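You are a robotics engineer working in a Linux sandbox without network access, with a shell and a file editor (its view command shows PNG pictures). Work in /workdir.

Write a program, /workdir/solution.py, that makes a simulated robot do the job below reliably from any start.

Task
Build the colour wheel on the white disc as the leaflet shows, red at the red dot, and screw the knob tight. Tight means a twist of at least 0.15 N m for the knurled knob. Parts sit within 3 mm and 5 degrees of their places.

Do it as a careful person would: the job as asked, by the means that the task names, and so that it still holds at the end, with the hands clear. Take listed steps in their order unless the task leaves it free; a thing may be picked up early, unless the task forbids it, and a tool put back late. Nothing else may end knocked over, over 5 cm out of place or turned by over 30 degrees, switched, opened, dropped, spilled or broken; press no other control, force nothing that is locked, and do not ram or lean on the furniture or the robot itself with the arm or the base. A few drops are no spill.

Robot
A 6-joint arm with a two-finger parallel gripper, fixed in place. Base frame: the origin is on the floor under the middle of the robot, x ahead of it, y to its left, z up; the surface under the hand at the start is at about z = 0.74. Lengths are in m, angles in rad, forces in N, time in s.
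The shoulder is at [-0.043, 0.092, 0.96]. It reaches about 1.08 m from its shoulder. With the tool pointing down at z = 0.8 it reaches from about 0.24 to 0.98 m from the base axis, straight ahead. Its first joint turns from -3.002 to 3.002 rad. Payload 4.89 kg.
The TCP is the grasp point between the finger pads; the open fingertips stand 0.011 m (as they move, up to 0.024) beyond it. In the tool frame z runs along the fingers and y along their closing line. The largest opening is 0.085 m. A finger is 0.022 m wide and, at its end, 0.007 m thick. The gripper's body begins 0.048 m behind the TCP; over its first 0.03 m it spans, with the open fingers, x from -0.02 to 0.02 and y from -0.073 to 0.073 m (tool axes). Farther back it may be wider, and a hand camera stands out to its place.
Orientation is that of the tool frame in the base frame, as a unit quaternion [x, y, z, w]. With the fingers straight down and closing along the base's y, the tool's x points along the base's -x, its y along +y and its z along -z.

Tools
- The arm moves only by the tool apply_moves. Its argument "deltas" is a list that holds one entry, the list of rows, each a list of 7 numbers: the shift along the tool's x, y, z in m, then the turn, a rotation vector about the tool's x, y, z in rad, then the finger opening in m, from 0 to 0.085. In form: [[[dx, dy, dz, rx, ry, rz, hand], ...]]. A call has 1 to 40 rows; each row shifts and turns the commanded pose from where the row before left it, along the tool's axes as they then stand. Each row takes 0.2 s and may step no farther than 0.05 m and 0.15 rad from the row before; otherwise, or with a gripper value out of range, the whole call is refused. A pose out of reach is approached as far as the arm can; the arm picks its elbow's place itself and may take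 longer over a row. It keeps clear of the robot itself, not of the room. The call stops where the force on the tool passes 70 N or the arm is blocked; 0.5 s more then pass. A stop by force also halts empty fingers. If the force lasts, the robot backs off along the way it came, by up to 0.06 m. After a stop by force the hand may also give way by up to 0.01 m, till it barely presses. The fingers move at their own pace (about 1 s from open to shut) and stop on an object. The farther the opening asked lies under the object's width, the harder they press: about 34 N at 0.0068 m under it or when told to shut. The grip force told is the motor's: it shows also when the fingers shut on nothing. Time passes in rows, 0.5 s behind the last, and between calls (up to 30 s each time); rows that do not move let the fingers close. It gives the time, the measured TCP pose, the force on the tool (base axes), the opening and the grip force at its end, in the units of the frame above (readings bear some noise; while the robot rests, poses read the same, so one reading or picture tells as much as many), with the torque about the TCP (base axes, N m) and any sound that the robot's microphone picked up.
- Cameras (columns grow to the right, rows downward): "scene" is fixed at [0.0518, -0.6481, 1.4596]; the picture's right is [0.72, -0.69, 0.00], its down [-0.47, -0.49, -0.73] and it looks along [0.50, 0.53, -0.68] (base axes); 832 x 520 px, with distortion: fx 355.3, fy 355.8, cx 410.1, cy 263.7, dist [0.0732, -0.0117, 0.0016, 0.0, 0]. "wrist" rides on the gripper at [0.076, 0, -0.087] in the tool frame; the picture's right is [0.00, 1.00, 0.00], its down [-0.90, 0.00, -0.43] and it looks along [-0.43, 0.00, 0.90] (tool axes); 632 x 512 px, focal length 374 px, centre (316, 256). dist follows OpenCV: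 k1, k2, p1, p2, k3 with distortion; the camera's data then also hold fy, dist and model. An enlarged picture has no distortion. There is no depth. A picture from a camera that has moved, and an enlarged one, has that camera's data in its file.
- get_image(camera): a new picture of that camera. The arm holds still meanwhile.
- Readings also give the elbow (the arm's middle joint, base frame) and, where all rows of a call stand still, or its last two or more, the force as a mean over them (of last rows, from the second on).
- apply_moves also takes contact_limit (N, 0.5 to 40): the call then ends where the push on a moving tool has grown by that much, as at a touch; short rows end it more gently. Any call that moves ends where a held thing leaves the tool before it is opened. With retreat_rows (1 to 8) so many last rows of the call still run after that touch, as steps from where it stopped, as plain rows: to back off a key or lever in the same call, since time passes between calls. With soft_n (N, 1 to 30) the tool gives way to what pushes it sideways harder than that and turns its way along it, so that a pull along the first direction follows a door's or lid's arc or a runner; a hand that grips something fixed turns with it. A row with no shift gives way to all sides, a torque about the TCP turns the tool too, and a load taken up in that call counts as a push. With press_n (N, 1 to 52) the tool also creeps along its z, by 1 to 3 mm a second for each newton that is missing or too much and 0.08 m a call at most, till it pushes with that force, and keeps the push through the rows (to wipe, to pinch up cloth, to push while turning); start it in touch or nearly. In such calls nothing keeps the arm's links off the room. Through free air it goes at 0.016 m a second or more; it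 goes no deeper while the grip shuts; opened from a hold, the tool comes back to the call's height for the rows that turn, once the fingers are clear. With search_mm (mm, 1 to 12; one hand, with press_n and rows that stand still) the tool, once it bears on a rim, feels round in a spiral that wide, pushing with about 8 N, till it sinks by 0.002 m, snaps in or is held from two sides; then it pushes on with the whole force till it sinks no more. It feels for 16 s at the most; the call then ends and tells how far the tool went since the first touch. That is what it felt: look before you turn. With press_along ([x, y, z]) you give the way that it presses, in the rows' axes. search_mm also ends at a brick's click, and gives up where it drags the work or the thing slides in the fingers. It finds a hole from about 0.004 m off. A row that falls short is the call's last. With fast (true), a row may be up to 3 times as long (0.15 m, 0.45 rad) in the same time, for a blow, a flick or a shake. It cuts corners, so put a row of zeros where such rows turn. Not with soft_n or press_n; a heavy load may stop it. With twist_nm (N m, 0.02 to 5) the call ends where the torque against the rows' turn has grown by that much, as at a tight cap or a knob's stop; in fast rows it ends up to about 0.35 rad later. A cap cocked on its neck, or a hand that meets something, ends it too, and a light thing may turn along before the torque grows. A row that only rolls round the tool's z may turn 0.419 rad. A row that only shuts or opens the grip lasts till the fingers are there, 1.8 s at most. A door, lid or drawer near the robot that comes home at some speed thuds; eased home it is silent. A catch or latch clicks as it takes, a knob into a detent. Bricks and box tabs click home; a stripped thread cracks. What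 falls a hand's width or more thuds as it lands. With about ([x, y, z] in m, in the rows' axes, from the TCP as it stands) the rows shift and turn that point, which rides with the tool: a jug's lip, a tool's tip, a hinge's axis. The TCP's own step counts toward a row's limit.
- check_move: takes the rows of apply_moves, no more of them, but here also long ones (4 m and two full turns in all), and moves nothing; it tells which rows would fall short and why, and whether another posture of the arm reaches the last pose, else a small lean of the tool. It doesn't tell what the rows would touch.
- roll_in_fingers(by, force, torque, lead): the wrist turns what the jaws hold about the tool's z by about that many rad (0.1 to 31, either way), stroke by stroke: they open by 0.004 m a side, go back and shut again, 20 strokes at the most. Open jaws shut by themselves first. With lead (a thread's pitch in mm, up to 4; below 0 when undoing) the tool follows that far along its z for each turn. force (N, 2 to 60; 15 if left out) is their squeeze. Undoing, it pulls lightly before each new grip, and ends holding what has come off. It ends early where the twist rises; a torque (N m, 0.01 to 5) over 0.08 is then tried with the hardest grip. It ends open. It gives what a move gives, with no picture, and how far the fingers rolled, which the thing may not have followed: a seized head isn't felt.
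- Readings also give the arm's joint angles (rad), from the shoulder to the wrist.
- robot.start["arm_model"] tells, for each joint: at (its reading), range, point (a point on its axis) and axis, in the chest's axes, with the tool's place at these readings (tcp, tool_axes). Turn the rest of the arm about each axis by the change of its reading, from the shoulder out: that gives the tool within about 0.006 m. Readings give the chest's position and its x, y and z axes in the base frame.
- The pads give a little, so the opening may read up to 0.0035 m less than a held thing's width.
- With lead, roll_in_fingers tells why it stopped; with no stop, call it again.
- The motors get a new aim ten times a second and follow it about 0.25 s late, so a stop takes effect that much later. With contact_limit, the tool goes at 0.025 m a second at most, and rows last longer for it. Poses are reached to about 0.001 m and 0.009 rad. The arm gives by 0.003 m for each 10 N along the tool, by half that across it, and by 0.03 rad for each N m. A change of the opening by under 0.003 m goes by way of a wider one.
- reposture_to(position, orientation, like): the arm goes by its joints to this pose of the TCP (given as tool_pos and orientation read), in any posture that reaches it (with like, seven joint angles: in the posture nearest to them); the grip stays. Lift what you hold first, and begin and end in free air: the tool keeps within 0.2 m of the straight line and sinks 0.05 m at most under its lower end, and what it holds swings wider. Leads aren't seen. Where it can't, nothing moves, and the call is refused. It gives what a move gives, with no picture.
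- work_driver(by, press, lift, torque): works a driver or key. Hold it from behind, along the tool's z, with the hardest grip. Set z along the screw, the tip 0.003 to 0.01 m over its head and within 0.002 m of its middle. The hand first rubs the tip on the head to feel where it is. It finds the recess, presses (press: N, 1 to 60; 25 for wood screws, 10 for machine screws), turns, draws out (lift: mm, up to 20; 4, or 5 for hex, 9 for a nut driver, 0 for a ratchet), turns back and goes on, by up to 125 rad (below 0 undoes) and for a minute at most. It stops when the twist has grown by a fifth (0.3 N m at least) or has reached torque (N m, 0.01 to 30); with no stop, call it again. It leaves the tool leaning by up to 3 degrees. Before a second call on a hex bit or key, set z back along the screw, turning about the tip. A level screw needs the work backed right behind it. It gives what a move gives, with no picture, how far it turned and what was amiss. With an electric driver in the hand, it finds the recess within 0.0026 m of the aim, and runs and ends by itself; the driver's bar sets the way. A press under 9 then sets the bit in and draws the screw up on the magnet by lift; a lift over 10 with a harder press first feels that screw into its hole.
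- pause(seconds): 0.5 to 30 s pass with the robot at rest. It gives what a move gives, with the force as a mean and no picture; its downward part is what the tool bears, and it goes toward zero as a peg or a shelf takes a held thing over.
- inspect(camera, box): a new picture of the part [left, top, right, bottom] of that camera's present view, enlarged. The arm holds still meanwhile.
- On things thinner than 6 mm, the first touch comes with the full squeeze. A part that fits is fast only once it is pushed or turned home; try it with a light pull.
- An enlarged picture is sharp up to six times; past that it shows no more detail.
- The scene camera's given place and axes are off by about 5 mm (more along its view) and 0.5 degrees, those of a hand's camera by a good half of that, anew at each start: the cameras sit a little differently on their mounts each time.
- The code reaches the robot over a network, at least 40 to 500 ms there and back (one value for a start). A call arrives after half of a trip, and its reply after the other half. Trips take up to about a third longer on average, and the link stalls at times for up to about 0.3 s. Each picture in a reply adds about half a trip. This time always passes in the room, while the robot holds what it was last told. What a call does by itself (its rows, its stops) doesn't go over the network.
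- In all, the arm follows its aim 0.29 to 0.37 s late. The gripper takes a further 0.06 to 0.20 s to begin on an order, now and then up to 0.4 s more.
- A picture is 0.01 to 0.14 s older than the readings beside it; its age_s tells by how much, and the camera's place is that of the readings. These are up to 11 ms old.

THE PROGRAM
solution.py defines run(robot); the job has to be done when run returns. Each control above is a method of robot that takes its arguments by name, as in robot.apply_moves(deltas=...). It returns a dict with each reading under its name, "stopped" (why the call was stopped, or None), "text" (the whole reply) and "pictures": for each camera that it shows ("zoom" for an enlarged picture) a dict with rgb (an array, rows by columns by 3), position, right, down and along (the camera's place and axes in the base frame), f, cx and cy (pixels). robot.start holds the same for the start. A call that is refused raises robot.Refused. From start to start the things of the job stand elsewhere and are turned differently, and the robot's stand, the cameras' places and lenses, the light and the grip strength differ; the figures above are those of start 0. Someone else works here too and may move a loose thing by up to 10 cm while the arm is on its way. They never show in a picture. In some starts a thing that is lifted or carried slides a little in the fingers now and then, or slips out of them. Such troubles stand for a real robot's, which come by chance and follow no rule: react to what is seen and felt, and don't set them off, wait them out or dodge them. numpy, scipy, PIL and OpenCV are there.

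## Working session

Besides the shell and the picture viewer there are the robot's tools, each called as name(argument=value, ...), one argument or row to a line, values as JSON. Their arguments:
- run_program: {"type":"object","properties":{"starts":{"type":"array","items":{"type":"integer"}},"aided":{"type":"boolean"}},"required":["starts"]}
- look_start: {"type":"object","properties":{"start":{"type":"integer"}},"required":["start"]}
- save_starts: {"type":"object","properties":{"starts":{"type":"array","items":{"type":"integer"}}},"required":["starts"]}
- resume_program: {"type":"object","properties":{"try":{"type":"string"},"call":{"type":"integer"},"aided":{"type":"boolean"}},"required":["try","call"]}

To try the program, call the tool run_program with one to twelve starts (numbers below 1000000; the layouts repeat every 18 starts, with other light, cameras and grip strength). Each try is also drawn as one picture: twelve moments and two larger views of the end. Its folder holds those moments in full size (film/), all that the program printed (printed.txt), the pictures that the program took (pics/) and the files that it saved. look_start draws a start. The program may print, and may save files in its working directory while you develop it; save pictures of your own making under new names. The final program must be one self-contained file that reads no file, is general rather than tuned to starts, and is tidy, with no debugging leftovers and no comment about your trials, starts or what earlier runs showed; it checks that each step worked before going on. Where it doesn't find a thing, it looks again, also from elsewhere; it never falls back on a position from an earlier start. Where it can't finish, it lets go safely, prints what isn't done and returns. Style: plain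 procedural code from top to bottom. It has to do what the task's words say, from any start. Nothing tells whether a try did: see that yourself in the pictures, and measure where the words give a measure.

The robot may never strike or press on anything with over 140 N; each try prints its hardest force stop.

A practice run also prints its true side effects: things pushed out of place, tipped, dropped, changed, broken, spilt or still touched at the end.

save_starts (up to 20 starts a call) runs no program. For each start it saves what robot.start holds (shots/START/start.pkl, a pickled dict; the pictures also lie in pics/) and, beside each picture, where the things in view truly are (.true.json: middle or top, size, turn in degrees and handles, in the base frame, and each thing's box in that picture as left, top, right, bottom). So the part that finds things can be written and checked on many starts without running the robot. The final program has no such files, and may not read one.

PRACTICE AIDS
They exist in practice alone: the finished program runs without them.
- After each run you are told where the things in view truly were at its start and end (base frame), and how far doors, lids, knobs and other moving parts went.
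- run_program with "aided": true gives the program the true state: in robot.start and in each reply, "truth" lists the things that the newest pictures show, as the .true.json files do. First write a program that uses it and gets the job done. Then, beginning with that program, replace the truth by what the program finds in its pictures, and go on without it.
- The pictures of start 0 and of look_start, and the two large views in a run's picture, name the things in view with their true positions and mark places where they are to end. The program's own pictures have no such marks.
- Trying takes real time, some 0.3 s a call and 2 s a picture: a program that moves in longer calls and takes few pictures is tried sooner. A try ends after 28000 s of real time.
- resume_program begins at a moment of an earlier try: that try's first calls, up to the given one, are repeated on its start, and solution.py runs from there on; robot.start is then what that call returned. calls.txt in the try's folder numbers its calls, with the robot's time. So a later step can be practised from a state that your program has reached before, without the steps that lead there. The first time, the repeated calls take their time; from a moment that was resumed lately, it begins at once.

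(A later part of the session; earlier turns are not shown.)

View /workdir/dev/a.png

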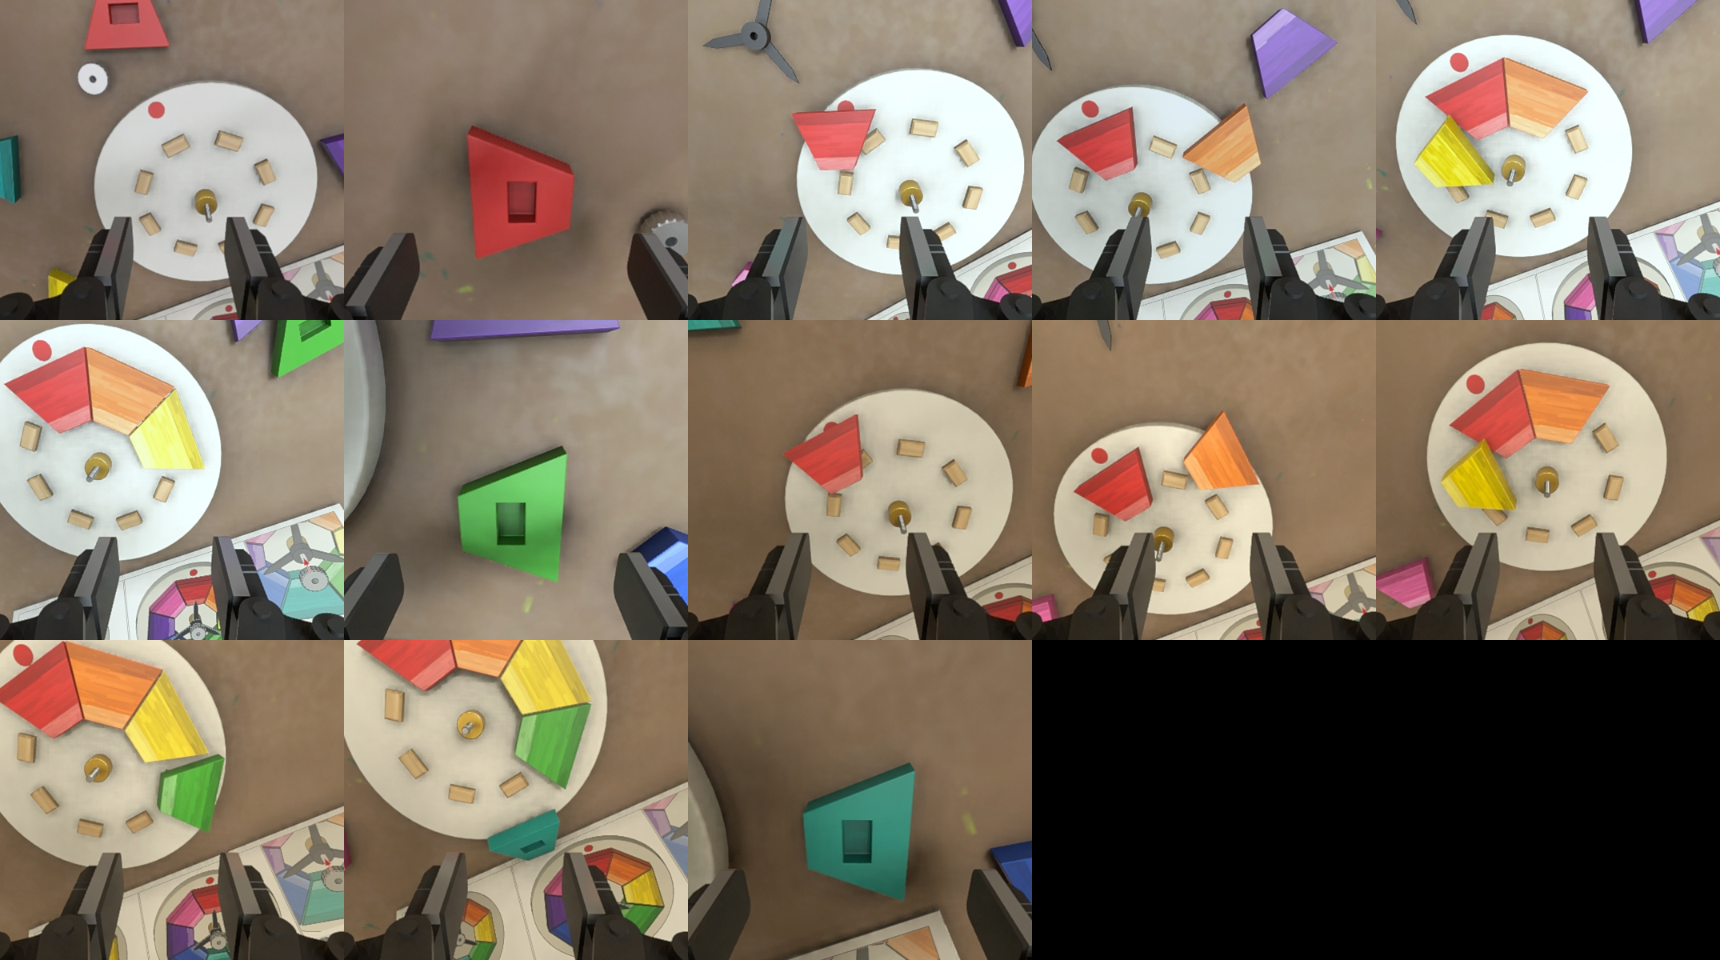

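```bash
cd /workdir; cat dev/b.sh; wc -l dev/*.py; ls runs | tail -20; cat dev/p1_geometry.py
```

```text
cd /workdir; cat dev/p1_geometry.py dev/p2_vision.py dev/p3_job.py > dev/main.py; cat dev/main.py dev/hooks.py > solution.py; python3 -c "import ast;ast.parse(open('solution.py').read())"; python3 -m pyflakes dev/main.py 2>/dev/null
    15 dev/an.py
    35 dev/base.py
    52 dev/cal1.py
    27 dev/drop.py
    13 dev/g.py
    73 dev/hooks.py
    75 dev/lib.py
  1106 dev/main.py
     8 dev/mm.py
    14 dev/mont.py
   148 dev/p1_geometry.py
   279 dev/p2_vision.py
   679 dev/p3_job.py
    20 dev/rect.py
    16 dev/t1.py
    12 dev/t2.py
    59 dev/t3.py
    27 dev/t4.py
    31 dev/t5.py
    12 dev/t6.py
    10 dev/t7.py
    19 dev/t_mask.py
    65 dev/t_match.py
  2795 total
015_start2
016_start0
017_start3
017_start4
017_start5
017_start6
017_start7
017_start8
018_start10
018_start11
018_start12
018_start13
018_start14
018_start15
018_start16
018_start17
018_start9
019_start0
019_start11
019_start12
"""Build the colour wheel: eight blocks on the disc's pegs, then the pointer, then the knob.

Parts are found by matching their outlines in the pictures and are named by their colour.
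Lengths are in m and angles in rad. Poses are 4 x 4 matrices in the base frame; a part's own
origin is the middle of its underside.
"""
from itertools import product
from types import SimpleNamespace

import cv2
import numpy as np
from scipy.ndimage import map_coordinates
from scipy.optimize import least_squares
from scipy.spatial.transform import Rotation

# ---------------------------------------------------------------- the job

# The leaflet's order, clockwise from the red dot as seen from above, with each hue in degrees.
HUES = {"red": 1, "orange": 26, "yellow": 55, "green": 110,
        "teal": 173, "blue": 222, "purple": 271, "pink": 330}
PARTS = [*HUES, "pointer", "knob"]

TABLE = 0.74
DISC_RADIUS, DISC_HEIGHT = 0.1156, 0.022
DOT_OUT, DOT_RADIUS = 0.104, 0.0079
PEG_OUT, PEG_HEIGHT = 0.066, 0.0095
BOSS_RADIUS, BOSS_TOP, STUD_TOP = 0.0107, 0.0394, 0.066
BLOCK_WIDTH, BLOCK_HEIGHT, BEVEL = 0.052, 0.016, 0.0004
BLOCK_OUTLINE = np.array([(-0.0374, 0.026), (-0.0158, -0.026), (0.0158, -0.026), (0.0374, 0.026)])
HUB_RADIUS, HUB_HEIGHT, ARM_HEIGHT = 0.011, 0.014, 0.0025
ARM_OUTLINE = np.array([(0.009, -0.0049), (0.04, -0.0039), (0.0518, 0), (0.04, 0.0039), (0.009, 0.0049)])
KNOB_RADIUS, KNOB_HEIGHT, KNOB_COLLAR, HOLE_RADIUS = 0.0132, 0.016, 0.0035, 0.0033
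KNOB_TWIST, KNOB_LEAD = 0.25, 1.0  # N m, with a margin over the 0.15 asked for; mm a turn

UP = np.array([0.0, 0.0, 1.0])


# ---------------------------------------------------------------- geometry

def wrap(angle, period=2 * np.pi):
    return (angle + period / 2) % period - period / 2


def heading(angle):
    return np.array([np.cos(angle), np.sin(angle), 0.0])


def rotation(vector):
    return Rotation.from_rotvec(vector).as_matrix()


def make_pose(position, turn):
    pose = np.eye(4)
    pose[:3, :3], pose[:3, 3] = turn, position
    return pose


def flat_pose(x, y, z, yaw=0.0):
    return make_pose((x, y, z), rotation(yaw * UP))


def shifted(pose, shift):
    return make_pose(pose[:3, 3] + shift, pose[:3, :3])


def transform(pose, points):
    return points @ pose[:3, :3].T + pose[:3, 3]


def yaw_of(pose):
    return np.arctan2(pose[1, 0], pose[0, 0])


def tilt_of(pose):
    return np.arccos(min(1.0, abs(pose[2, 2])))


def gap(first, second):
    """The level distance between two poses."""
    return np.linalg.norm(first[:2, 3] - second[:2, 3])


def circle(radius, corners=48):
    angles = np.linspace(0, 2 * np.pi, corners, endpoint=False)
    return radius * np.c_[np.cos(angles), np.sin(angles)]


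def raised(outline, z):
    return np.c_[outline, np.full(len(outline), z)]


def prism(outline, low, high):
    return np.vstack([raised(outline, low), raised(outline, high)])


def rectangle(x0, x1, y0, y1):
    return np.array([(x0, y0), (x1, y0), (x1, y1), (x0, y1)])


def points_along(loop, spacing):
    """Evenly spread points on a closed polygon, and its direction at each."""
    points, directions = [], []
    for start, end in zip(loop, np.roll(loop, -1, axis=0)):
        length = np.linalg.norm(end - start)
        count = max(1, round(length / spacing))
        points += [start + (end - start) * (i + 0.5) / count for i in range(count)]
        directions += [(end - start) / length] * count
    return np.array(points), np.array(directions)


# ---------------------------------------------------------------- the parts' shapes

def make_shape(height, level, outline, loops, solids=(), period=2 * np.pi):
    """A shape for matching, which repeats after a turn by period (0 for a round one).

    The first search uses the polygons of the outline, all at one level. The close fit uses the
    loops, which are edges in plain view, and the silhouette of the convex solids.
    """
    return SimpleNamespace(height=height, level=level, outline=[raised(polygon, level) for polygon in outline],
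                           loops=list(loops), solids=list(solids), period=period)


def seat_in_disc(name):
    """Where a part belongs, in the frame of the disc, whose x points at the red dot."""
    if name == "pointer":
        return flat_pose(0, 0, BOSS_TOP)
    if name == "knob":
        return flat_pose(0, 0, BOSS_TOP + HUB_HEIGHT)
    angle = -PARTS.index(name) * np.pi / 4
    return flat_pose(*PEG_OUT * heading(angle)[:2], DISC_HEIGHT, angle - np.pi / 2)


ARMS = [ARM_OUTLINE @ rotation(k * 2 * np.pi / 3 * UP)[:2, :2] for k in range(3)]
BLOCK = make_shape(BLOCK_HEIGHT, BLOCK_HEIGHT, [BLOCK_OUTLINE], [raised(BLOCK_OUTLINE, BLOCK_HEIGHT - BEVEL)],
                   [prism(BLOCK_OUTLINE, BEVEL, BLOCK_HEIGHT - BEVEL)])
POINTER = make_shape(HUB_HEIGHT, ARM_HEIGHT, ARMS, [raised(circle(HOLE_RADIUS, 12), HUB_HEIGHT)],
                     [prism(circle(HUB_RADIUS, 24), 0, HUB_HEIGHT)] + [prism(arm, 0, ARM_HEIGHT) for arm in ARMS],
                     period=2 * np.pi / 3)
KNOB_TOP = [circle(KNOB_RADIUS, 32), circle(HOLE_RADIUS, 16)]
KNOB = make_shape(KNOB_HEIGHT, KNOB_HEIGHT, KNOB_TOP, [raised(loop, KNOB_HEIGHT) for loop in KNOB_TOP],
                  [prism(circle(KNOB_RADIUS, 24), KNOB_COLLAR, KNOB_HEIGHT)], period=0)
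DISC = make_shape(DISC_HEIGHT, DISC_HEIGHT, [circle(DISC_RADIUS, 180)],
                  [raised(circle(DISC_RADIUS, 180), DISC_HEIGHT),
                   raised(circle(DOT_RADIUS, 24) + [DOT_OUT, 0], DISC_HEIGHT)], period=0)
PEG = np.vstack([prism(rectangle(-0.0119, 0.0119, -0.0069, 0.0069), 0, PEG_HEIGHT - 0.003),
                 raised(rectangle(-0.0089, 0.0089, -0.0039, 0.0039), PEG_HEIGHT)])
BOSS = prism(circle(BOSS_RADIUS, 24), DISC_HEIGHT, BOSS_TOP)
SHAPES = {**dict.fromkeys(HUES, BLOCK), "pointer": POINTER, "knob": KNOB}
```

```bash
cd /workdir; cat dev/p2_vision.py
```

```text
# ---------------------------------------------------------------- the arm and the hand

SHOULDER = np.array([0.06, 0.0, 0.96])
ARM_LENGTH, ARM_SIDE, WRIST_LINK, TOOL_LENGTH = 0.817, 0.134, 0.100, 0.242
ROLL_LIMIT = np.radians(171)
OPEN = 0.085
DOWN = np.diag([-1.0, 1.0, -1.0])


def tip_length(opening):
    """How far the fingertips stand beyond the TCP."""
    return np.interp(opening, [0.02, 0.028, 0.04, 0.052, 0.064, 0.075, 0.085],
                     [0.0242, 0.0237, 0.0224, 0.0203, 0.0178, 0.0145, 0.0106])


def finger_boxes(opening):
    """The fingers and their links as boxes (x0, x1, y0, y1, z0, z1) in the tool frame."""
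    y, tip = opening / 2, tip_length(opening)
    right = [(-0.011, 0.011, y, y + 0.007, tip - 0.038, tip),
             (-0.008, 0.008, y, y + 0.014, tip - 0.042, tip - 0.007),
             (-0.008, 0.008, y, y + 0.032, tip - 0.06, tip - 0.041),
             (-0.018, 0.018, y - 0.008, y + 0.03, -0.075, tip - 0.045),
             (-0.008, 0.008, y, 0.062 + y / 4, -0.09, tip - 0.066)]
    return right + [(x0, x1, -y1, -y0, z0, z1) for x0, x1, y0, y1, z0, z1 in right]


BODY_BOXES = [(-0.02, 0.02, -0.04, 0.04, -0.095, -0.048), (-0.038, 0.038, -0.038, 0.038, -0.24, -0.095),
              (0.06, 0.096, -0.016, 0.016, -0.116, -0.081), (-0.053, -0.03, -0.02, 0.02, -0.12, -0.081)]


def box_corners(box):
    return prism(rectangle(*box[:4]), *box[4:])


def arm_bearing(tool):
    """The angle of the arm's first joint at this pose of the tool."""
    wrist = tool[:3, 3] - TOOL_LENGTH * tool[:3, 2] - SHOULDER
    return np.arctan2(wrist[1], wrist[0]) - np.arcsin(min(1.0, ARM_SIDE / np.hypot(*wrist[:2])))


def spare_reach(tool):
    """How much the arm could still stretch at this pose of the tool."""
    side = heading(arm_bearing(tool) + np.pi / 2)
    link = np.cross(tool[:3, 2], side)
    inner = (tool[:3, 3] - TOOL_LENGTH * tool[:3, 2] - SHOULDER - ARM_SIDE * side
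             - WRIST_LINK * link / np.linalg.norm(link))
    return ARM_LENGTH - np.linalg.norm(inner)


def outward(position):
    return heading(np.arctan2(position[1] - SHOULDER[1], position[0] - SHOULDER[0]))


def lean_of(tool):
    """The rotation vector that takes a tool pointing straight down to this tool's direction."""
    return np.cross(-UP, tool[:3, 2]) / np.sinc(tilt_of(tool) / np.pi)


def roll_of(tool):
    """About the last joint's angle: 0 with the camera on the robot's side of the hand."""
    upright = rotation(-lean_of(tool)) @ tool[:3, :3] @ DOWN
    return wrap(arm_bearing(tool) - np.arctan2(upright[1, 0], upright[0, 0]))


def tool_pose(position, roll, lean=(0.0, 0.0, 0.0)):
    tool = make_pose(position, rotation(lean) @ DOWN)
    tool[:3, :3] = rotation(lean) @ rotation((arm_bearing(tool) - roll) * UP) @ DOWN
    return tool


def within_reach(tool, pivot=None):
    """The pose, leant outward about the pivot by just as much as the arm needs to reach it."""
    pivot = tool[:3, 3] if pivot is None else pivot
    turn = rotation(np.radians(0.5) * np.cross(-UP, outward(pivot)))
    while spare_reach(tool) < 0.003 and tilt_of(tool) < np.radians(50):
        tool = make_pose(pivot - turn @ pivot, turn) @ tool
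    return tool


# ---------------------------------------------------------------- pictures

def make_view(picture, mount=None, tool=None, opening=None):
    """A picture with its camera. mount corrects the hand camera: a shift and a turn."""
    axes = Rotation.from_matrix(np.array([picture["right"], picture["down"], picture["along"]]).T)
    rgb = np.asarray(picture["rgb"], np.float32) / 255
    return SimpleNamespace(rgb=rgb, lab=cv2.cvtColor(rgb, cv2.COLOR_RGB2Lab), tool=tool, opening=opening,
                           camera=make_pose(picture["position"], axes.as_matrix()),
                           mount=np.zeros(6) if mount is None else mount,
                           focal=np.array([picture["f"], picture.get("fy", picture["f"])]),
                           centre=np.array([picture["cx"], picture["cy"]]) - 0.5,
                           lens=picture.get("dist", np.zeros(5)), load=[])


def project(view, points):
    camera = view.camera @ make_pose(view.mount[:3], rotation(view.mount[3:]))
    local = (points - camera[:3, 3]) @ camera[:3, :3]
    x, y = np.moveaxis(local[..., :2] / np.maximum(local[..., 2:], 1e-3), -1, 0)
    k1, k2, p1, p2, k3 = view.lens[:5]
    rr = np.minimum(x * x + y * y, 4.0)
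    scale = 1 + rr * (k1 + rr * (k2 + rr * k3))
    bent = np.stack([x * scale + 2 * p1 * x * y + p2 * (rr + 2 * x * x),
                     y * scale + 2 * p2 * x * y + p1 * (rr + 2 * y * y)], axis=-1)
    return np.clip(bent * view.focal + view.centre, -1e4, 1e4)


def pixels_for(view, pose, length):
    return length * view.focal[0] / np.linalg.norm(pose[:3, 3] - view.camera[:3, 3])


def sample(image, pixels):
    """The image's channels at sub-pixel places."""
    where = [pixels[..., 1], pixels[..., 0]]
    return np.stack([map_coordinates(image[..., c], where, order=1, mode="nearest")
                     for c in range(image.shape[2])], axis=-1)


def unhidden(view, of_load=False):
    """A mask of the pixels that the fingers and (unless it is looked for) what they hold leave free."""
    solids = [] if of_load else list(view.load)
    if view.tool is not None:
        depth = tip_length(view.opening) - 0.014 if of_load else np.inf
        solids += [transform(view.tool, box_corners((*box[:5], min(box[5], depth))))
                   for box in finger_boxes(view.opening) + BODY_BOXES[:1]]
    mask = np.zeros(view.rgb.shape[:2], np.uint8)
    mask[1:-1, 1:-1] = 1
    for solid in solids:
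        cv2.fillConvexPoly(mask, cv2.convexHull(project(view, solid).round().astype(np.int32)), 0)
    return cv2.erode(mask, np.ones((5, 5), np.uint8))


def from_above(view, centre, z, half, step):
    """The picture laid out on a level square: its grid of points, Lab colours and seen pixels."""
    line = np.arange(-half, half, step)
    x, y = np.meshgrid(centre[0] + line, centre[1] + line)
    grid = np.stack([x, y, np.full_like(x, z)], axis=-1)
    pixels = project(view, grid).astype(np.float32)
    lab = cv2.remap(view.lab, pixels, None, cv2.INTER_LINEAR, borderMode=cv2.BORDER_REPLICATE)
    return grid, lab, cv2.remap(unhidden(view), pixels, None, cv2.INTER_NEAREST)


def match(view, shape, centre, z, half, step, count, within=np.inf):
    """The best few (score, pose) at which the shape's outline lies on edges, standing at height z."""
    grid, lab, seen = from_above(view, centre, z + shape.level, half, step)
    lab = cv2.GaussianBlur(lab, (0, 0), 0.8)
    slope = cv2.Sobel(lab, -1, 1, 0, scale=1 / 8) + 1j * cv2.Sobel(lab, -1, 0, 1, scale=1 / 8)
    edges = (slope * slope).sum(axis=-1)  # doubled angles, so that an edge's sign does not count
    strength = np.abs(edges)
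    edges *= seen / (np.sqrt(strength * cv2.dilate(strength, np.ones((5, 5)))) + 2.0)

    length = sum(np.linalg.norm(loop - np.roll(loop, 1, axis=0), axis=1).sum() for loop in shape.outline)
    points, directions = map(np.vstack, zip(*[points_along(loop, length / 45) for loop in shape.outline]))
    points, directions = points[:, :2] @ [1, 1j] / step, directions[:, :2] @ [1, 1j]
    pad, size = int(np.abs(points).max()) + 2, len(grid)
    real, imag = (np.pad(part, pad).astype(np.float32) for part in (edges.real, edges.imag))
    best, best_yaw = np.full((size, size), -1.0, np.float32), np.zeros((size, size))
    for yaw in np.arange(0, shape.period or 0.01, np.radians(5)):
        score = np.zeros_like(best)
        for point, normal in zip(points * np.exp(1j * yaw), -(directions * np.exp(1j * yaw)) ** 2):
            row, column = pad + round(point.imag), pad + round(point.real)
            window = np.s_[row:row + size, column:column + size]
            cv2.scaleAdd(real[window], normal.real / len(points), score, score)
            cv2.scaleAdd(imag[window], normal.imag / len(points), score, score)
        best_yaw[score > best] = yaw
        best = np.maximum(best, score)

    best[np.linalg.norm(grid[..., :2] - centre[:2], axis=-1) > within] = -1
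    found = []
    for _ in range(count):
        row, column = map(int, np.unravel_index(best.argmax(), best.shape))
        found.append((float(best[row, column]), flat_pose(*grid[row, column, :2], z, best_yaw[row, column])))
        cv2.circle(best, (column, row), int(0.7 * pad), -1, -1)
    return found


def visible_edges(view, shape, pose, mask):
    """Points on the shape's edges that nothing hides, and the edges' directions there."""
    edges, heights = [(loop, loop[0, 2] + 0.001) for loop in shape.loops], np.zeros(mask.shape, np.float32)
    for solid in sorted(shape.solids, key=lambda solid: solid[:, 2].max()):
        pixels = project(view, transform(pose, solid)).astype(np.float32)
        order = cv2.convexHull(pixels, returnPoints=False)[:, 0]
        edges.append((solid[order], solid[:, 2].max() - 0.001))
        cv2.fillConvexPoly(heights, pixels[order].round().astype(np.int32), float(solid[:, 2].max()))
    heights = np.where(mask, cv2.erode(heights, np.ones((5, 5), np.uint8)), np.inf)
    points, directions = [], []
    for loop, height in edges:
        on_loop, direction = points_along(loop, 0.0025)
        pixels = np.clip(project(view, transform(pose, on_loop)).round(), 0, np.flip(mask.shape) - 1).astype(int)
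        seen = heights[pixels[:, 1], pixels[:, 0]] < height
        points.append(on_loop[seen])
        directions.append(direction[seen])
    return np.vstack(points), np.vstack(directions)


def find_edges(view, shape, pose, mask, reach):
    """For points on the shape's visible edges, the strongest edge in the picture within reach.

    Gives the points (in the shape's frame), their normals and edges (in pixels), and whether an
    edge was there at all.
    """
    points, directions = visible_edges(view, shape, pose, mask)
    pixels = project(view, transform(pose, points))
    along = project(view, transform(pose, points + 1e-4 * directions)) - pixels
    along /= np.linalg.norm(along, axis=1, keepdims=True) + 1e-9
    normals = along[:, ::-1] * [1, -1]

    span = max(2.0, pixels_for(view, pose, reach))
    offsets = np.arange(-span - 1.5, span + 1.6, 0.5)
    line = pixels[:, None] + offsets[:, None] * normals[:, None]
    profile = sum(sample(view.lab, line + side * along[:, None]) for side in (-1, 0, 1)) / 3
    change = np.linalg.norm(profile[:, 4:] - profile[:, :-4], axis=-1)
    offsets, inner = offsets[3:-3], change[:, 1:-1]
    peaks = inner * ((inner >= change[:, :-2]) & (inner >= change[:, 2:]))
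    at = (np.sqrt(peaks) * np.exp(-0.5 * (offsets / span) ** 2)).argmax(axis=1)
    rows = np.arange(len(at))
    before, peak, after = (change[rows, at + k] for k in range(3))
    offset = offsets[at] + 0.25 * np.clip((after - before) / np.maximum(2 * peak - before - after, 1e-6), -1, 1)
    return points, normals, pixels + offset[:, None] * normals, peaks[rows, at] > 3.0


FLAT, ANY = (0, 1, 5), (0, 1, 2, 3, 4, 5)


def fit(views, shape, pose, free=FLAT, reach=0.004, of_load=False, calibrate=False):
    """Draw the shape onto the pictures' edges. Gives its pose and the share of edge points that agree.

    free names the shifts (0 to 2) and turns (3 to 5) that may change, in the shape's axes. With
    calibrate, the mount that the views share is fitted too.
    """
    masks = [unhidden(view, of_load) for view in views]
    free, mount = list(free), views[0].mount
    spread = np.array([0.003] * 3 + [0.05] * 3)[free]
    if calibrate:
        spread = np.r_[spread, [0.003] * 3, [0.005] * 3]

    def pose_at(values):
        change = np.zeros(6)
        change[free] = (values * spread)[:len(free)]
        if calibrate:
            mount[:] = (values * spread)[len(free):]
        return pose @ make_pose(change[:3], rotation(change[3:]))

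    def misses(values, edges):
        now = pose_at(values)
        return np.concatenate([((project(view, transform(now, points)) - targets) * normals).sum(axis=1)
                               for view, (points, normals, targets, _) in zip(views, edges)])

    values = np.zeros(len(spread))
    for stage in (1.0, 0.7, 0.45, 0.3, 0.15):
        edges = [find_edges(view, shape, pose_at(values), mask, reach * stage)
                 for view, mask in zip(views, masks)]
        present = np.concatenate([found[3] for found in edges])
        if present.sum() < 15:
            return pose, 0.0
        scale = 0.4 + 1.5 * stage ** 2
        values = least_squares(lambda v: np.r_[misses(v, edges)[present], 0.3 * v], values,
                               loss="cauchy", f_scale=scale, max_nfev=15).x
    allowed = max(0.8, pixels_for(views[-1], pose, 0.0005))
    return pose_at(values), float((present & (np.abs(misses(values, edges)) < allowed)).mean())


def hsv(colours):
    return cv2.cvtColor(np.median(colours, axis=0).astype(np.float32)[None, None], cv2.COLOR_RGB2HSV)[0, 0]


def name_of(view, shape, pose):
    """Which part has this shape and the colour seen at this pose, if any."""
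    if shape is not BLOCK:
        top = raised(circle(0.008, 16), shape.height)
        grey = hsv(sample(view.rgb, project(view, transform(pose, top))))[1] < 0.45
        return ("knob" if shape is KNOB else "pointer") if grey else None
    rings = [points_along(raised(BLOCK_OUTLINE * size, BLOCK_HEIGHT), 0.004)[0] for size in (0.4, 0.7, 0.88)]
    colours = sample(view.rgb, project(view, transform(pose, np.vstack(rings))))
    darker = colours[np.argsort(colours.sum(axis=1))[:len(colours) // 3]]  # these are not washed out
    hue, saturation, _ = hsv(darker)
    if min(saturation, hsv(colours)[1]) < 0.25:
        return None
    return min(HUES, key=lambda name: abs(wrap(hue - HUES[name], 360)))
```

```bash
cd /workdir; sed -n 1,420p dev/p3_job.py
```

```text
# ---------------------------------------------------------------- moving and looking

def note(job, reply):
    """Take over the readings of a reply. Gives the reason for a stop, if there was one."""
    job.tool = job.aim = make_pose(reply["tool_pos"], Rotation.from_quat(reply["orientation"]).as_matrix())
    job.width, job.reply = reply["width"], reply
    return reply["stopped"]


def turn_between(start, end):
    return Rotation.from_matrix(start[:3, :3].T @ end[:3, :3]).as_rotvec()


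def waypoints(start, end, step):
    """Poses on the straight way between two poses of the tool, with the wrist inside its range."""
    rolls, leans = np.array([roll_of(start), roll_of(end)]), np.array([lean_of(start), lean_of(end)])
    way = end[:3, 3] - start[:3, 3]
    swing = abs(wrap(arm_bearing(end) - arm_bearing(start)) - (rolls[1] - rolls[0]))
    count = int(max(np.linalg.norm(way) / step, (swing + np.linalg.norm(leans[1] - leans[0])) / 0.12)) + 1
    between = [tool_pose(start[:3, 3] + share * way, [1 - share, share] @ rolls, [1 - share, share] @ leans)
               for share in np.arange(1, count) / count]
    return [within_reach(pose) for pose in between] + [end]


def move(job, *targets, step=0.04, still=0, **options):
    """Go through the poses in rows of at most this length. Gives the reason for a stop.

    job.aim follows the commanded pose. After long rows the arm rests a few mm off it, so the
    measured pose corrects it only after short ones.
    """
    rows, aim = [], job.aim
    for target in targets:
        for pose in waypoints(aim, target, step):
            turn, way = turn_between(aim, pose), pose[:3, 3] - aim[:3, 3]
            count = int(max(np.linalg.norm(turn) / 0.148, np.linalg.norm(way) / 0.049)) + 1
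            for k in range(count):
                axes = aim[:3, :3] @ rotation(turn * k / count)
                rows.append([*(way @ axes / count).tolist(), *(turn / count).tolist(), job.opening])
            aim = pose
    rows += [[0.0] * 6 + [job.opening]] * still
    for first in range(0, len(rows), 40):
        stopped = note(job, job.robot.apply_moves(deltas=[rows[first:first + 40]], **options))
        if stopped:
            return stopped
    miss = job.tool[:3, 3] - aim[:3, 3]
    share = 1.0 if np.linalg.norm(miss) > 0.012 else 0.5 if step < 0.001 else 0.0
    job.aim = make_pose(aim[:3, 3] + share * miss, aim[:3, :3] @ rotation(share * turn_between(aim, job.tool)))
    return None


def set_fingers(job, opening):
    job.opening = float(np.clip(opening, 0.0, OPEN))
    move(job, still=2)


def align(job, target):
    """Creep onto a pose from just above it, again while the tool rests off it."""
    for attempt in range(4):
        if move(job, shifted(target, 0.002 * UP), target, step=0.0008):
            return
        if attempt and np.linalg.norm(job.tool[:3, 3] - target[:3, 3]) < 0.001:
            return


def rise(job, z):
    """Lift the tool straight up to at least this height."""
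    if job.aim[2, 3] < z - 0.002:
        move(job, within_reach(shifted(job.aim, (z - job.aim[2, 3]) * UP)), step=0.015)


def travel(job, target):
    """Take the hand to a pose: up clear of everything on the table, across and down."""
    z = job.table + 0.105
    if gap(job.tool, target) > 0.03 or abs(roll_of(job.tool) - roll_of(target)) > 0.3:
        rise(job, z)
        if target[2, 3] < z:
            move(job, within_reach(shifted(target, (z - target[2, 3]) * UP)))
    move(job, target, step=0.04 if target[2, 3] >= z else 0.015, still=1)


def bodies(name, pose):
    """Convex solids that make up a part at this pose."""
    return [transform(pose, solid) for solid in SHAPES[name].solids]


def look(job):
    picture = job.robot.get_image(camera="wrist")["pictures"]["wrist"]
    view = make_view(picture, job.mount, job.tool, job.width)
    if job.holding:
        view.load = bodies(job.holding, job.tool @ job.grip)
    return view


def look_at(job, point, height, roll=0.0):
    """A picture from this height over the table, with the point in its free upper middle."""
    position = np.array([point[0], point[1], job.table + height - 0.087])
    position += tool_pose(position, roll)[:3, 0] * (0.33 * (height - 0.02) - 0.076)
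    radius = np.hypot(*(position - SHOULDER)[:2])
    position += outward(position) * (np.clip(radius, 0.33, 0.87) - radius)
    if not job.holding:
        job.opening = OPEN
    travel(job, within_reach(tool_pose(position, roll)))
    return look(job)


# ---------------------------------------------------------------- finding the disc

def fit_disc(job, views, pose, free=FLAT, reach=0.004, calibrate=False):
    """Fit the disc with its dot, its boss, the pegs that are still bare and the parts that it bears."""
    loops, solids = list(DISC.loops), [BOSS] * ("pointer" not in job.fitted)
    solids += [transform(seat_in_disc(name), PEG) for name in HUES if name not in job.fitted]
    for name, place in job.fitted.items():
        loops += [transform(place, loop) for loop in SHAPES[name].loops]
        solids += bodies(name, place)
    shape = make_shape(DISC_HEIGHT, DISC_HEIGHT, [], loops, solids)
    return fit(views, shape, pose, free, reach, calibrate=calibrate)


def disc_in(job, view, centre):
    """The disc's pose if the view shows it near this place, else None."""
    score, pose = match(view, DISC, centre, job.table, 0.28, 0.002, 1)[0]
    ring = raised(circle(DOT_OUT + 0.003, 360), DISC_HEIGHT)
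    pixels = project(view, transform(pose, ring))
    colours = sample(view.rgb, pixels)
    redness = (colours[:, 0] - colours[:, 1] - np.abs(colours[:, 1] - colours[:, 2])
               ) * sample(unhidden(view)[..., None], pixels)[:, 0]
    redness = sum(np.roll(redness, shift) for shift in range(-3, 4)) / 7
    if score < 0.3 or redness.max() < 0.15:
        return None
    pose = pose @ flat_pose(0, 0, 0, np.radians(redness.argmax()))
    return pose if fit_disc(job, [view], pose, ANY, 0.007)[1] > 0.5 else None


def disc_guesses(job):
    """Places at which to look for the disc: its last one, what the fixed camera shows, then all round."""
    if job.disc is not None:
        yield job.disc[:3, 3]
    scene = make_view(job.robot.get_image(camera="scene")["pictures"]["scene"])
    for score, pose in match(scene, DISC, (0.3, 0.0), job.table, 1.0, 0.004, 3):
        if score > 0.4 and 0.35 < np.hypot(*(pose[:3, 3] - SHOULDER)[:2]) < 1.0:
            yield pose[:3, 3]
    for bearing in np.radians([30, 5, -20, -45, 55, 80]):
        yield SHOULDER + 0.7 * heading(bearing)


def find_disc(job):
    for place in disc_guesses(job):
        for roll in (0.0, 1.2):
            view = look_at(job, place, 0.34, roll)
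            pose = disc_in(job, view, place)
            if pose is not None:
                job.disc = pose
                return view
    raise RuntimeError("the disc was not found")


def view_disc(job, roll=0.0):
    """A close picture of the whole disc, whose pose is brought up to date from it."""
    for _ in range(3):
        view = look_at(job, job.disc[:3, 3], 0.25, roll)
        pose, agreement = fit_disc(job, [view], job.disc)
        if agreement > 0.55:
            job.disc = pose
            return view
        find_disc(job)
    raise RuntimeError("the disc could not be measured")


def touch_down(job, point, z, roll):
    """The height at which the shut fingers meet what is expected at this point and height."""
    job.opening = 0.0
    goal = tool_pose((point[0], point[1], z + tip_length(0.0)), roll)
    travel(job, shifted(goal, (job.table + STUD_TOP + 0.02 - z) * UP))
    touched = move(job, shifted(goal, -0.015 * UP), step=0.002, contact_limit=2.0)
    height = job.tool[2, 3] - tip_length(0.0) + 0.0003
    rise(job, z + 0.06)
    return height if touched else None


def calibrate(job):
    """Feel how high the disc is; then find how the hand camera sits on its mount, from all round."""
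    for _ in range(3):
        views = [find_disc(job)]
        ahead = outward(job.disc[:3, 3])
        top = touch_down(job, job.disc[:3, 3] - 0.095 * ahead, job.table + DISC_HEIGHT, np.pi / 2)
        if top is None:
            continue
        job.table = job.disc[2, 3] = top - DISC_HEIGHT
        for side, height, roll in ((0.06, 0.21, 1.7), (0.08, 0.23, 0.0), (-0.08, 0.23, 0.0), (-0.06, 0.21, -1.7)):
            views.append(look_at(job, job.disc[:3, 3] + side * np.cross(UP, ahead), height, roll))
        pose, agreement = fit_disc(job, views, job.disc, reach=0.012, calibrate=True)
        if agreement > 0.85:
            job.disc = pose
            return
        job.mount[:] = 0
    raise RuntimeError("the hand camera could not be calibrated on the disc")


# ---------------------------------------------------------------- finding the loose parts

def parts_in(job, views, centre, half):
    """The parts not yet fitted that the views show lying flat on the table, as {name: pose}."""
    wanted, found = [name for name in PARTS if name not in job.fitted], []
    for shape, step, count, least in ((BLOCK, 0.0017, 12, 0.5), (POINTER, 0.0015, 3, 0.35), (KNOB, 0.001, 8, 0.45)):
        for view in views * any(SHAPES[name] is shape for name in wanted):
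            for score, pose in match(view, shape, centre, job.table, half, step, count):
                if score > least and gap(pose, job.disc) > DISC_RADIUS and in_work_area(job, pose):
                    pose, agreement = fit([view], shape, pose, FLAT if shape.period else (0, 1), 0.003)
                    name = name_of(view, shape, pose)
                    if agreement > 0.6 and name in wanted:
                        found.append((score + agreement, name, pose))
    return {name: pose for _, name, pose in sorted(found, key=lambda candidate: candidate[0])}


def find_leaflet(job, views):
    """Where the leaflet stands, found from its white foot: a frame at the foot's middle, and its width."""
    grids, labs, seen = map(np.array, zip(*[from_above(view, job.disc[:3, 3], job.table, 0.45, 0.003)
                                            for view in views]))
    grid, radius = grids[0], np.linalg.norm(grids[0] - job.disc[:3, 3], axis=-1)
    white, table = (np.median(labs[(seen > 0) & where], axis=0)
                    for where in (radius < 0.1, (radius > 0.14) & (radius < 0.35)))
    whiter = np.linalg.norm((labs - white) * [0.5, 1, 1], axis=-1) < np.linalg.norm((labs - table) * [0.5, 1, 1], axis=-1)
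    votes = (np.where(whiter, 1, -1) * seen).sum(axis=0) * (radius > DISC_RADIUS + 0.02)
    _, labels, stats, _ = cv2.connectedComponentsWithStats((votes > 0).astype(np.uint8))
    large = (votes > 0) & (stats[labels, cv2.CC_STAT_AREA] > 400)
    if not large.any():
        raise RuntimeError("the leaflet was not found")
    paper = grid[labels == labels[large][radius[large].argmin()]] - job.disc[:3, 3]
    back = max(np.radians(np.arange(360)), key=lambda angle: np.percentile(paper @ heading(angle), 0.5))
    depth, side = paper @ heading(back), paper @ heading(back + np.pi / 2)
    side = side[depth < depth.min() + 0.03]
    foot = job.disc[:3, 3] + depth.min() * heading(back) + (side.min() + side.max()) / 2 * heading(back + np.pi / 2)
    return SimpleNamespace(frame=flat_pose(*foot, back), width=np.ptp(side))


def in_work_area(job, pose):
    """Whether a pose is near the disc, and not just a drawing on the leaflet."""
    depth, side, _ = transform(np.linalg.inv(job.leaflet.frame), pose[:3, 3])
    return gap(pose, job.disc) < 0.5 and (depth < 0 or abs(side) > job.leaflet.width / 2 + depth)


def stations(job):
    """Places round the disc from which to look over the table."""
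    ahead = outward(job.disc[:3, 3])
    return [job.disc[:3, 3] + forward * ahead + side * np.cross(UP, ahead)
            for forward, side in ((-0.06, 0), (-0.06, 0.25), (-0.25, 0.15), (-0.25, -0.15), (0, -0.25), (0.1, -0.3))]


def survey(job):
    """Note where the leaflet stands and where the parts lie."""
    views = [look_at(job, place, 0.42) for place in stations(job)]
    job.leaflet = find_leaflet(job, views)
    job.loose = parts_in(job, views, job.disc[:3, 3], 0.5)
    job.area = cv2.convexHull(np.float32([pose[:2, 3] for pose in [job.disc, *job.loose.values()]]))


def sloping_matches(view, shape, point):
    """The best (score, pose) of the shape near this point on each of a number of sloping planes."""
    found = []
    for tilt, count in ((0, 1), (17, 6), (34, 10), (51, 12)):
        for angle in np.arange(count) * 2 * np.pi / count:
            plane = make_pose(point, rotation(np.radians(tilt) * heading(angle)))
            back = np.linalg.inv(plane)
            turned = SimpleNamespace(**{**vars(view), "camera": back @ view.camera, "tool": back @ view.tool})
            score, pose = match(turned, shape, (0, 0), -shape.level, 0.065, 0.0015, 1, within=0.02)[0]
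            found.append((score, plane @ pose))
    return found


def fallen_part(job, views, name, centre):
    """The pose of a part that lies tilted or on other things near this place, or None."""
    shape, rough = SHAPES[name], []
    for view in views:
        for height in (0.005, 0.02, 0.035):
            rough += [(score, pose, view) for score, pose in match(view, shape, centre, job.table + height, 0.16, 0.0015, 12)
                      if in_work_area(job, pose) and all(name_of(other, shape, pose) == name for other in views)]
    guesses = []
    for _, pose, view in sorted(rough, key=lambda found: -found[0])[:5]:
        sloping = sloping_matches(view, shape, transform(pose, shape.level * UP))
        guesses += [pose for _, pose in sorted(sloping, key=lambda found: -found[0])[:4]]
    best, best_agreement = None, 0.6
    for pose in guesses:
        for reach in (0.008, 0.004):
            pose, agreement = fit(views, shape, pose, ANY, reach)
        lowest = np.vstack(bodies(name, pose))[:, 2].min() - job.table
        if (agreement > best_agreement and -0.003 < lowest < 0.06
                and all(name_of(view, shape, pose) == name for view in views)):
            best, best_agreement = pose, agreement
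    return best


def locate(job, name):
    """Look for a loose part anew: round its last place, then over the whole table."""
    last = job.loose.pop(name, None)
    places = [(last[:3, 3], 0.28)] if last is not None else []
    for place, height in places + [(place, 0.38) for place in stations(job)]:
        views = []
        for roll in (0.0, 1.6, -1.6):
            views.append(look_at(job, place, height, roll))
            job.loose.update(parts_in(job, views[-1:], place, height))
            if name in job.loose:
                return
        pose = fallen_part(job, views, name, place)
        if pose is not None:
            job.loose[name] = pose
            return
    raise RuntimeError(f"the {name} part was not found")


# ---------------------------------------------------------------- choosing a grip

def obstacles(job, skip):
    """Points on the tops of everything on the table but the named part."""
    tops = [raised(circle(radius, 90), DISC_HEIGHT) for radius in np.arange(0.026, 0.117, 0.01)]
    tops += [raised(circle(BOSS_RADIUS, 12), BOSS_TOP), raised(circle(0.003, 4), STUD_TOP)]
    tops += [transform(seat_in_disc(name), PEG) for name in HUES]
    points = [transform(job.disc, np.vstack(tops))]
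    poses = {**job.loose, **{name: job.disc @ seat_in_disc(name) for name in job.fitted}}
    for name, pose in poses.items():
        if name != skip:
            for solid in bodies(name, pose):
                top = solid[len(solid) // 2:]
                points += [points_along(top, 0.004)[0], points_along((top + top.mean(axis=0)) / 2, 0.006)[0], top]
    depth, side = np.meshgrid(np.arange(0, 0.135, 0.006), np.linspace(-0.5, 0.5, 40) * job.leaflet.width)
    points.append(transform(job.leaflet.frame, np.c_[depth.ravel(), side.ravel(), 2 * depth.ravel()]))
    return np.vstack(points)


def clearance(tool, opening, points):
    """The least distance between the hand and the points, negative where it would hit them."""
    local = transform(np.linalg.inv(tool), points)[:, None]
    local = local[np.linalg.norm(local[:, 0], axis=1) < 0.26]
    boxes = np.array(finger_boxes(opening) + BODY_BOXES)
    outside = np.maximum(boxes[:, ::2] - local, local - boxes[:, 1::2])
    distance = np.linalg.norm(np.maximum(outside, 0), axis=-1) + np.minimum(outside.max(axis=-1), 0)
    return distance.min(initial=0.1)


def holds(name):
    """Ways to take hold of a part: (cost, middle, yaw, width, opening, fingertips' height, exact).

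    An exact hold leaves the part square in the hand; the others serve only to move it.
    """
    if name == "knob":
        return [(0, (0, 0), yaw, 0.0275, 0.040, 0.003, True) for yaw in np.arange(12) * np.pi / 6]
    if name == "pointer":
        return [(k % 2 * 0.3, (0, 0), k * np.pi / 3, 0.022, 0.034, 0.0058, True) for k in range(6)]
    ways = []
    for flip in (0, np.pi):
        ways += [(abs(x) * 50, (x, 0), flip, BLOCK_WIDTH, 0.063, 0.004, True) for x in (0, -0.003, 0.003)]
        for skew, low in product(np.radians([0, -8, 8, -16, 16]), (0.002, 0.007)):
            cost = 1 + 4 * abs(skew) + 100 * low
            ways += [(cost + 50 * abs(x), (x, 0), flip + skew, BLOCK_WIDTH, 0.063 + 0.05 * abs(skew), low, False)
                     for x in (0, -0.009, 0.009)]
            ways += [(cost + 0.5, (0.0054 * side, 0.013), flip - side * np.radians(67.5) + skew,
                      0.069, OPEN, low, False) for side in (-1, 1)]
    return ways


def grip_pose(pose, way, lean):
    """The tool's pose for a hold, leant about the fingers' closing line."""
    _, middle, yaw, width, _, low, _ = way
    tips = flat_pose(*middle, low + 0.011 * abs(np.sin(lean)), yaw) @ flat_pose(0.01 * np.sin(lean), 0, 0)
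    axes = DOWN @ rotation((0, -lean, 0))
    return pose @ tips @ make_pose(-tip_length(width) * axes[:, 2], axes)


def seat_goal(job, name, grip, shift=(0.0, 0.0, 0.0)):
    """The tool's pose that puts a part, held so, in its place (or this far from it)."""
    seat, period = shifted(job.disc @ seat_in_disc(name), shift), SHAPES[name].period or np.pi / 18
    turns = np.arange(0, 2 * np.pi - 0.01, period)
    goals = [seat @ flat_pose(0, 0, 0, turn) @ np.linalg.inv(grip) for turn in turns]
    return within_reach(min(goals, key=lambda goal: abs(roll_of(goal))), seat[:3, 3] + 0.004 * UP)


def plan_grip(job, name):
    """The best hold for a loose part: its way and lean, and whether it can go straight to its place."""
    pose, points, plans = job.loose[name], obstacles(job, name), []
    flat = pose[2, 3] < job.table + 0.002 and tilt_of(pose) < 0.04
    for way in holds(name):
        leans = [lean for lean in np.radians(np.arange(-45, 46, 3)) if spare_reach(grip_pose(pose, way, lean)) > 0.003]
        if not leans or (name, way[1:3]) in job.failed:
            continue
        lean = min(leans, key=lambda lean: tilt_of(grip_pose(pose, way, lean)) + 0.5 * abs(lean))
        tool = grip_pose(pose, way, lean)
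        if abs(roll_of(tool)) > ROLL_LIMIT - 0.3 * tilt_of(tool):
            continue
        seat_roll = abs(roll_of(seat_goal(job, name, np.linalg.inv(tool) @ pose)))
        direct = way[6] and flat and lean == 0 and seat_roll < ROLL_LIMIT
        hand = np.vstack([transform(tool, box_corners(box)) for box in finger_boxes(way[3]) + BODY_BOXES])
        room = min(clearance(tool, way[4], points), 10 * (hand[:, 2].min() - job.table))
        cost = (way[0] + 3 * tilt_of(tool) + 0.1 * abs(roll_of(tool)) + (0.1 * seat_roll if direct else 2)
                + 20 * max(0, 0.012 - room) + 1500 * max(0, 0.002 - room))
        plans.append((cost, way, lean, direct))
    if not plans:
        raise RuntimeError(f"the {name} part lies out of the hand's reach")
    return min(plans, key=lambda plan: plan[0])[1:]


# ---------------------------------------------------------------- picking up and setting down

def still_held(job):
    """Whether the part is still between the fingers; if not, it counts as loose about where it fell."""
    if job.holding and (job.width < job.held_width - 0.006 or "left the tool" in (job.reply["stopped"] or "")):
        print(f"the {job.holding} part slipped out of the fingers")
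        job.loose[job.holding], job.holding = job.tool @ job.grip, None
    return job.holding is not None


def let_go(job):
    set_fingers(job, job.width + 0.009)
    job.holding = None


def measure(view, name, expected, of_load=False):
    """A part's pose near the expected one, tilted or sunk only where that plainly fits better."""
    shape = SHAPES[name]
    flat = fit([view], shape, expected, FLAT if shape.period else (0, 1), 0.005, of_load)
```

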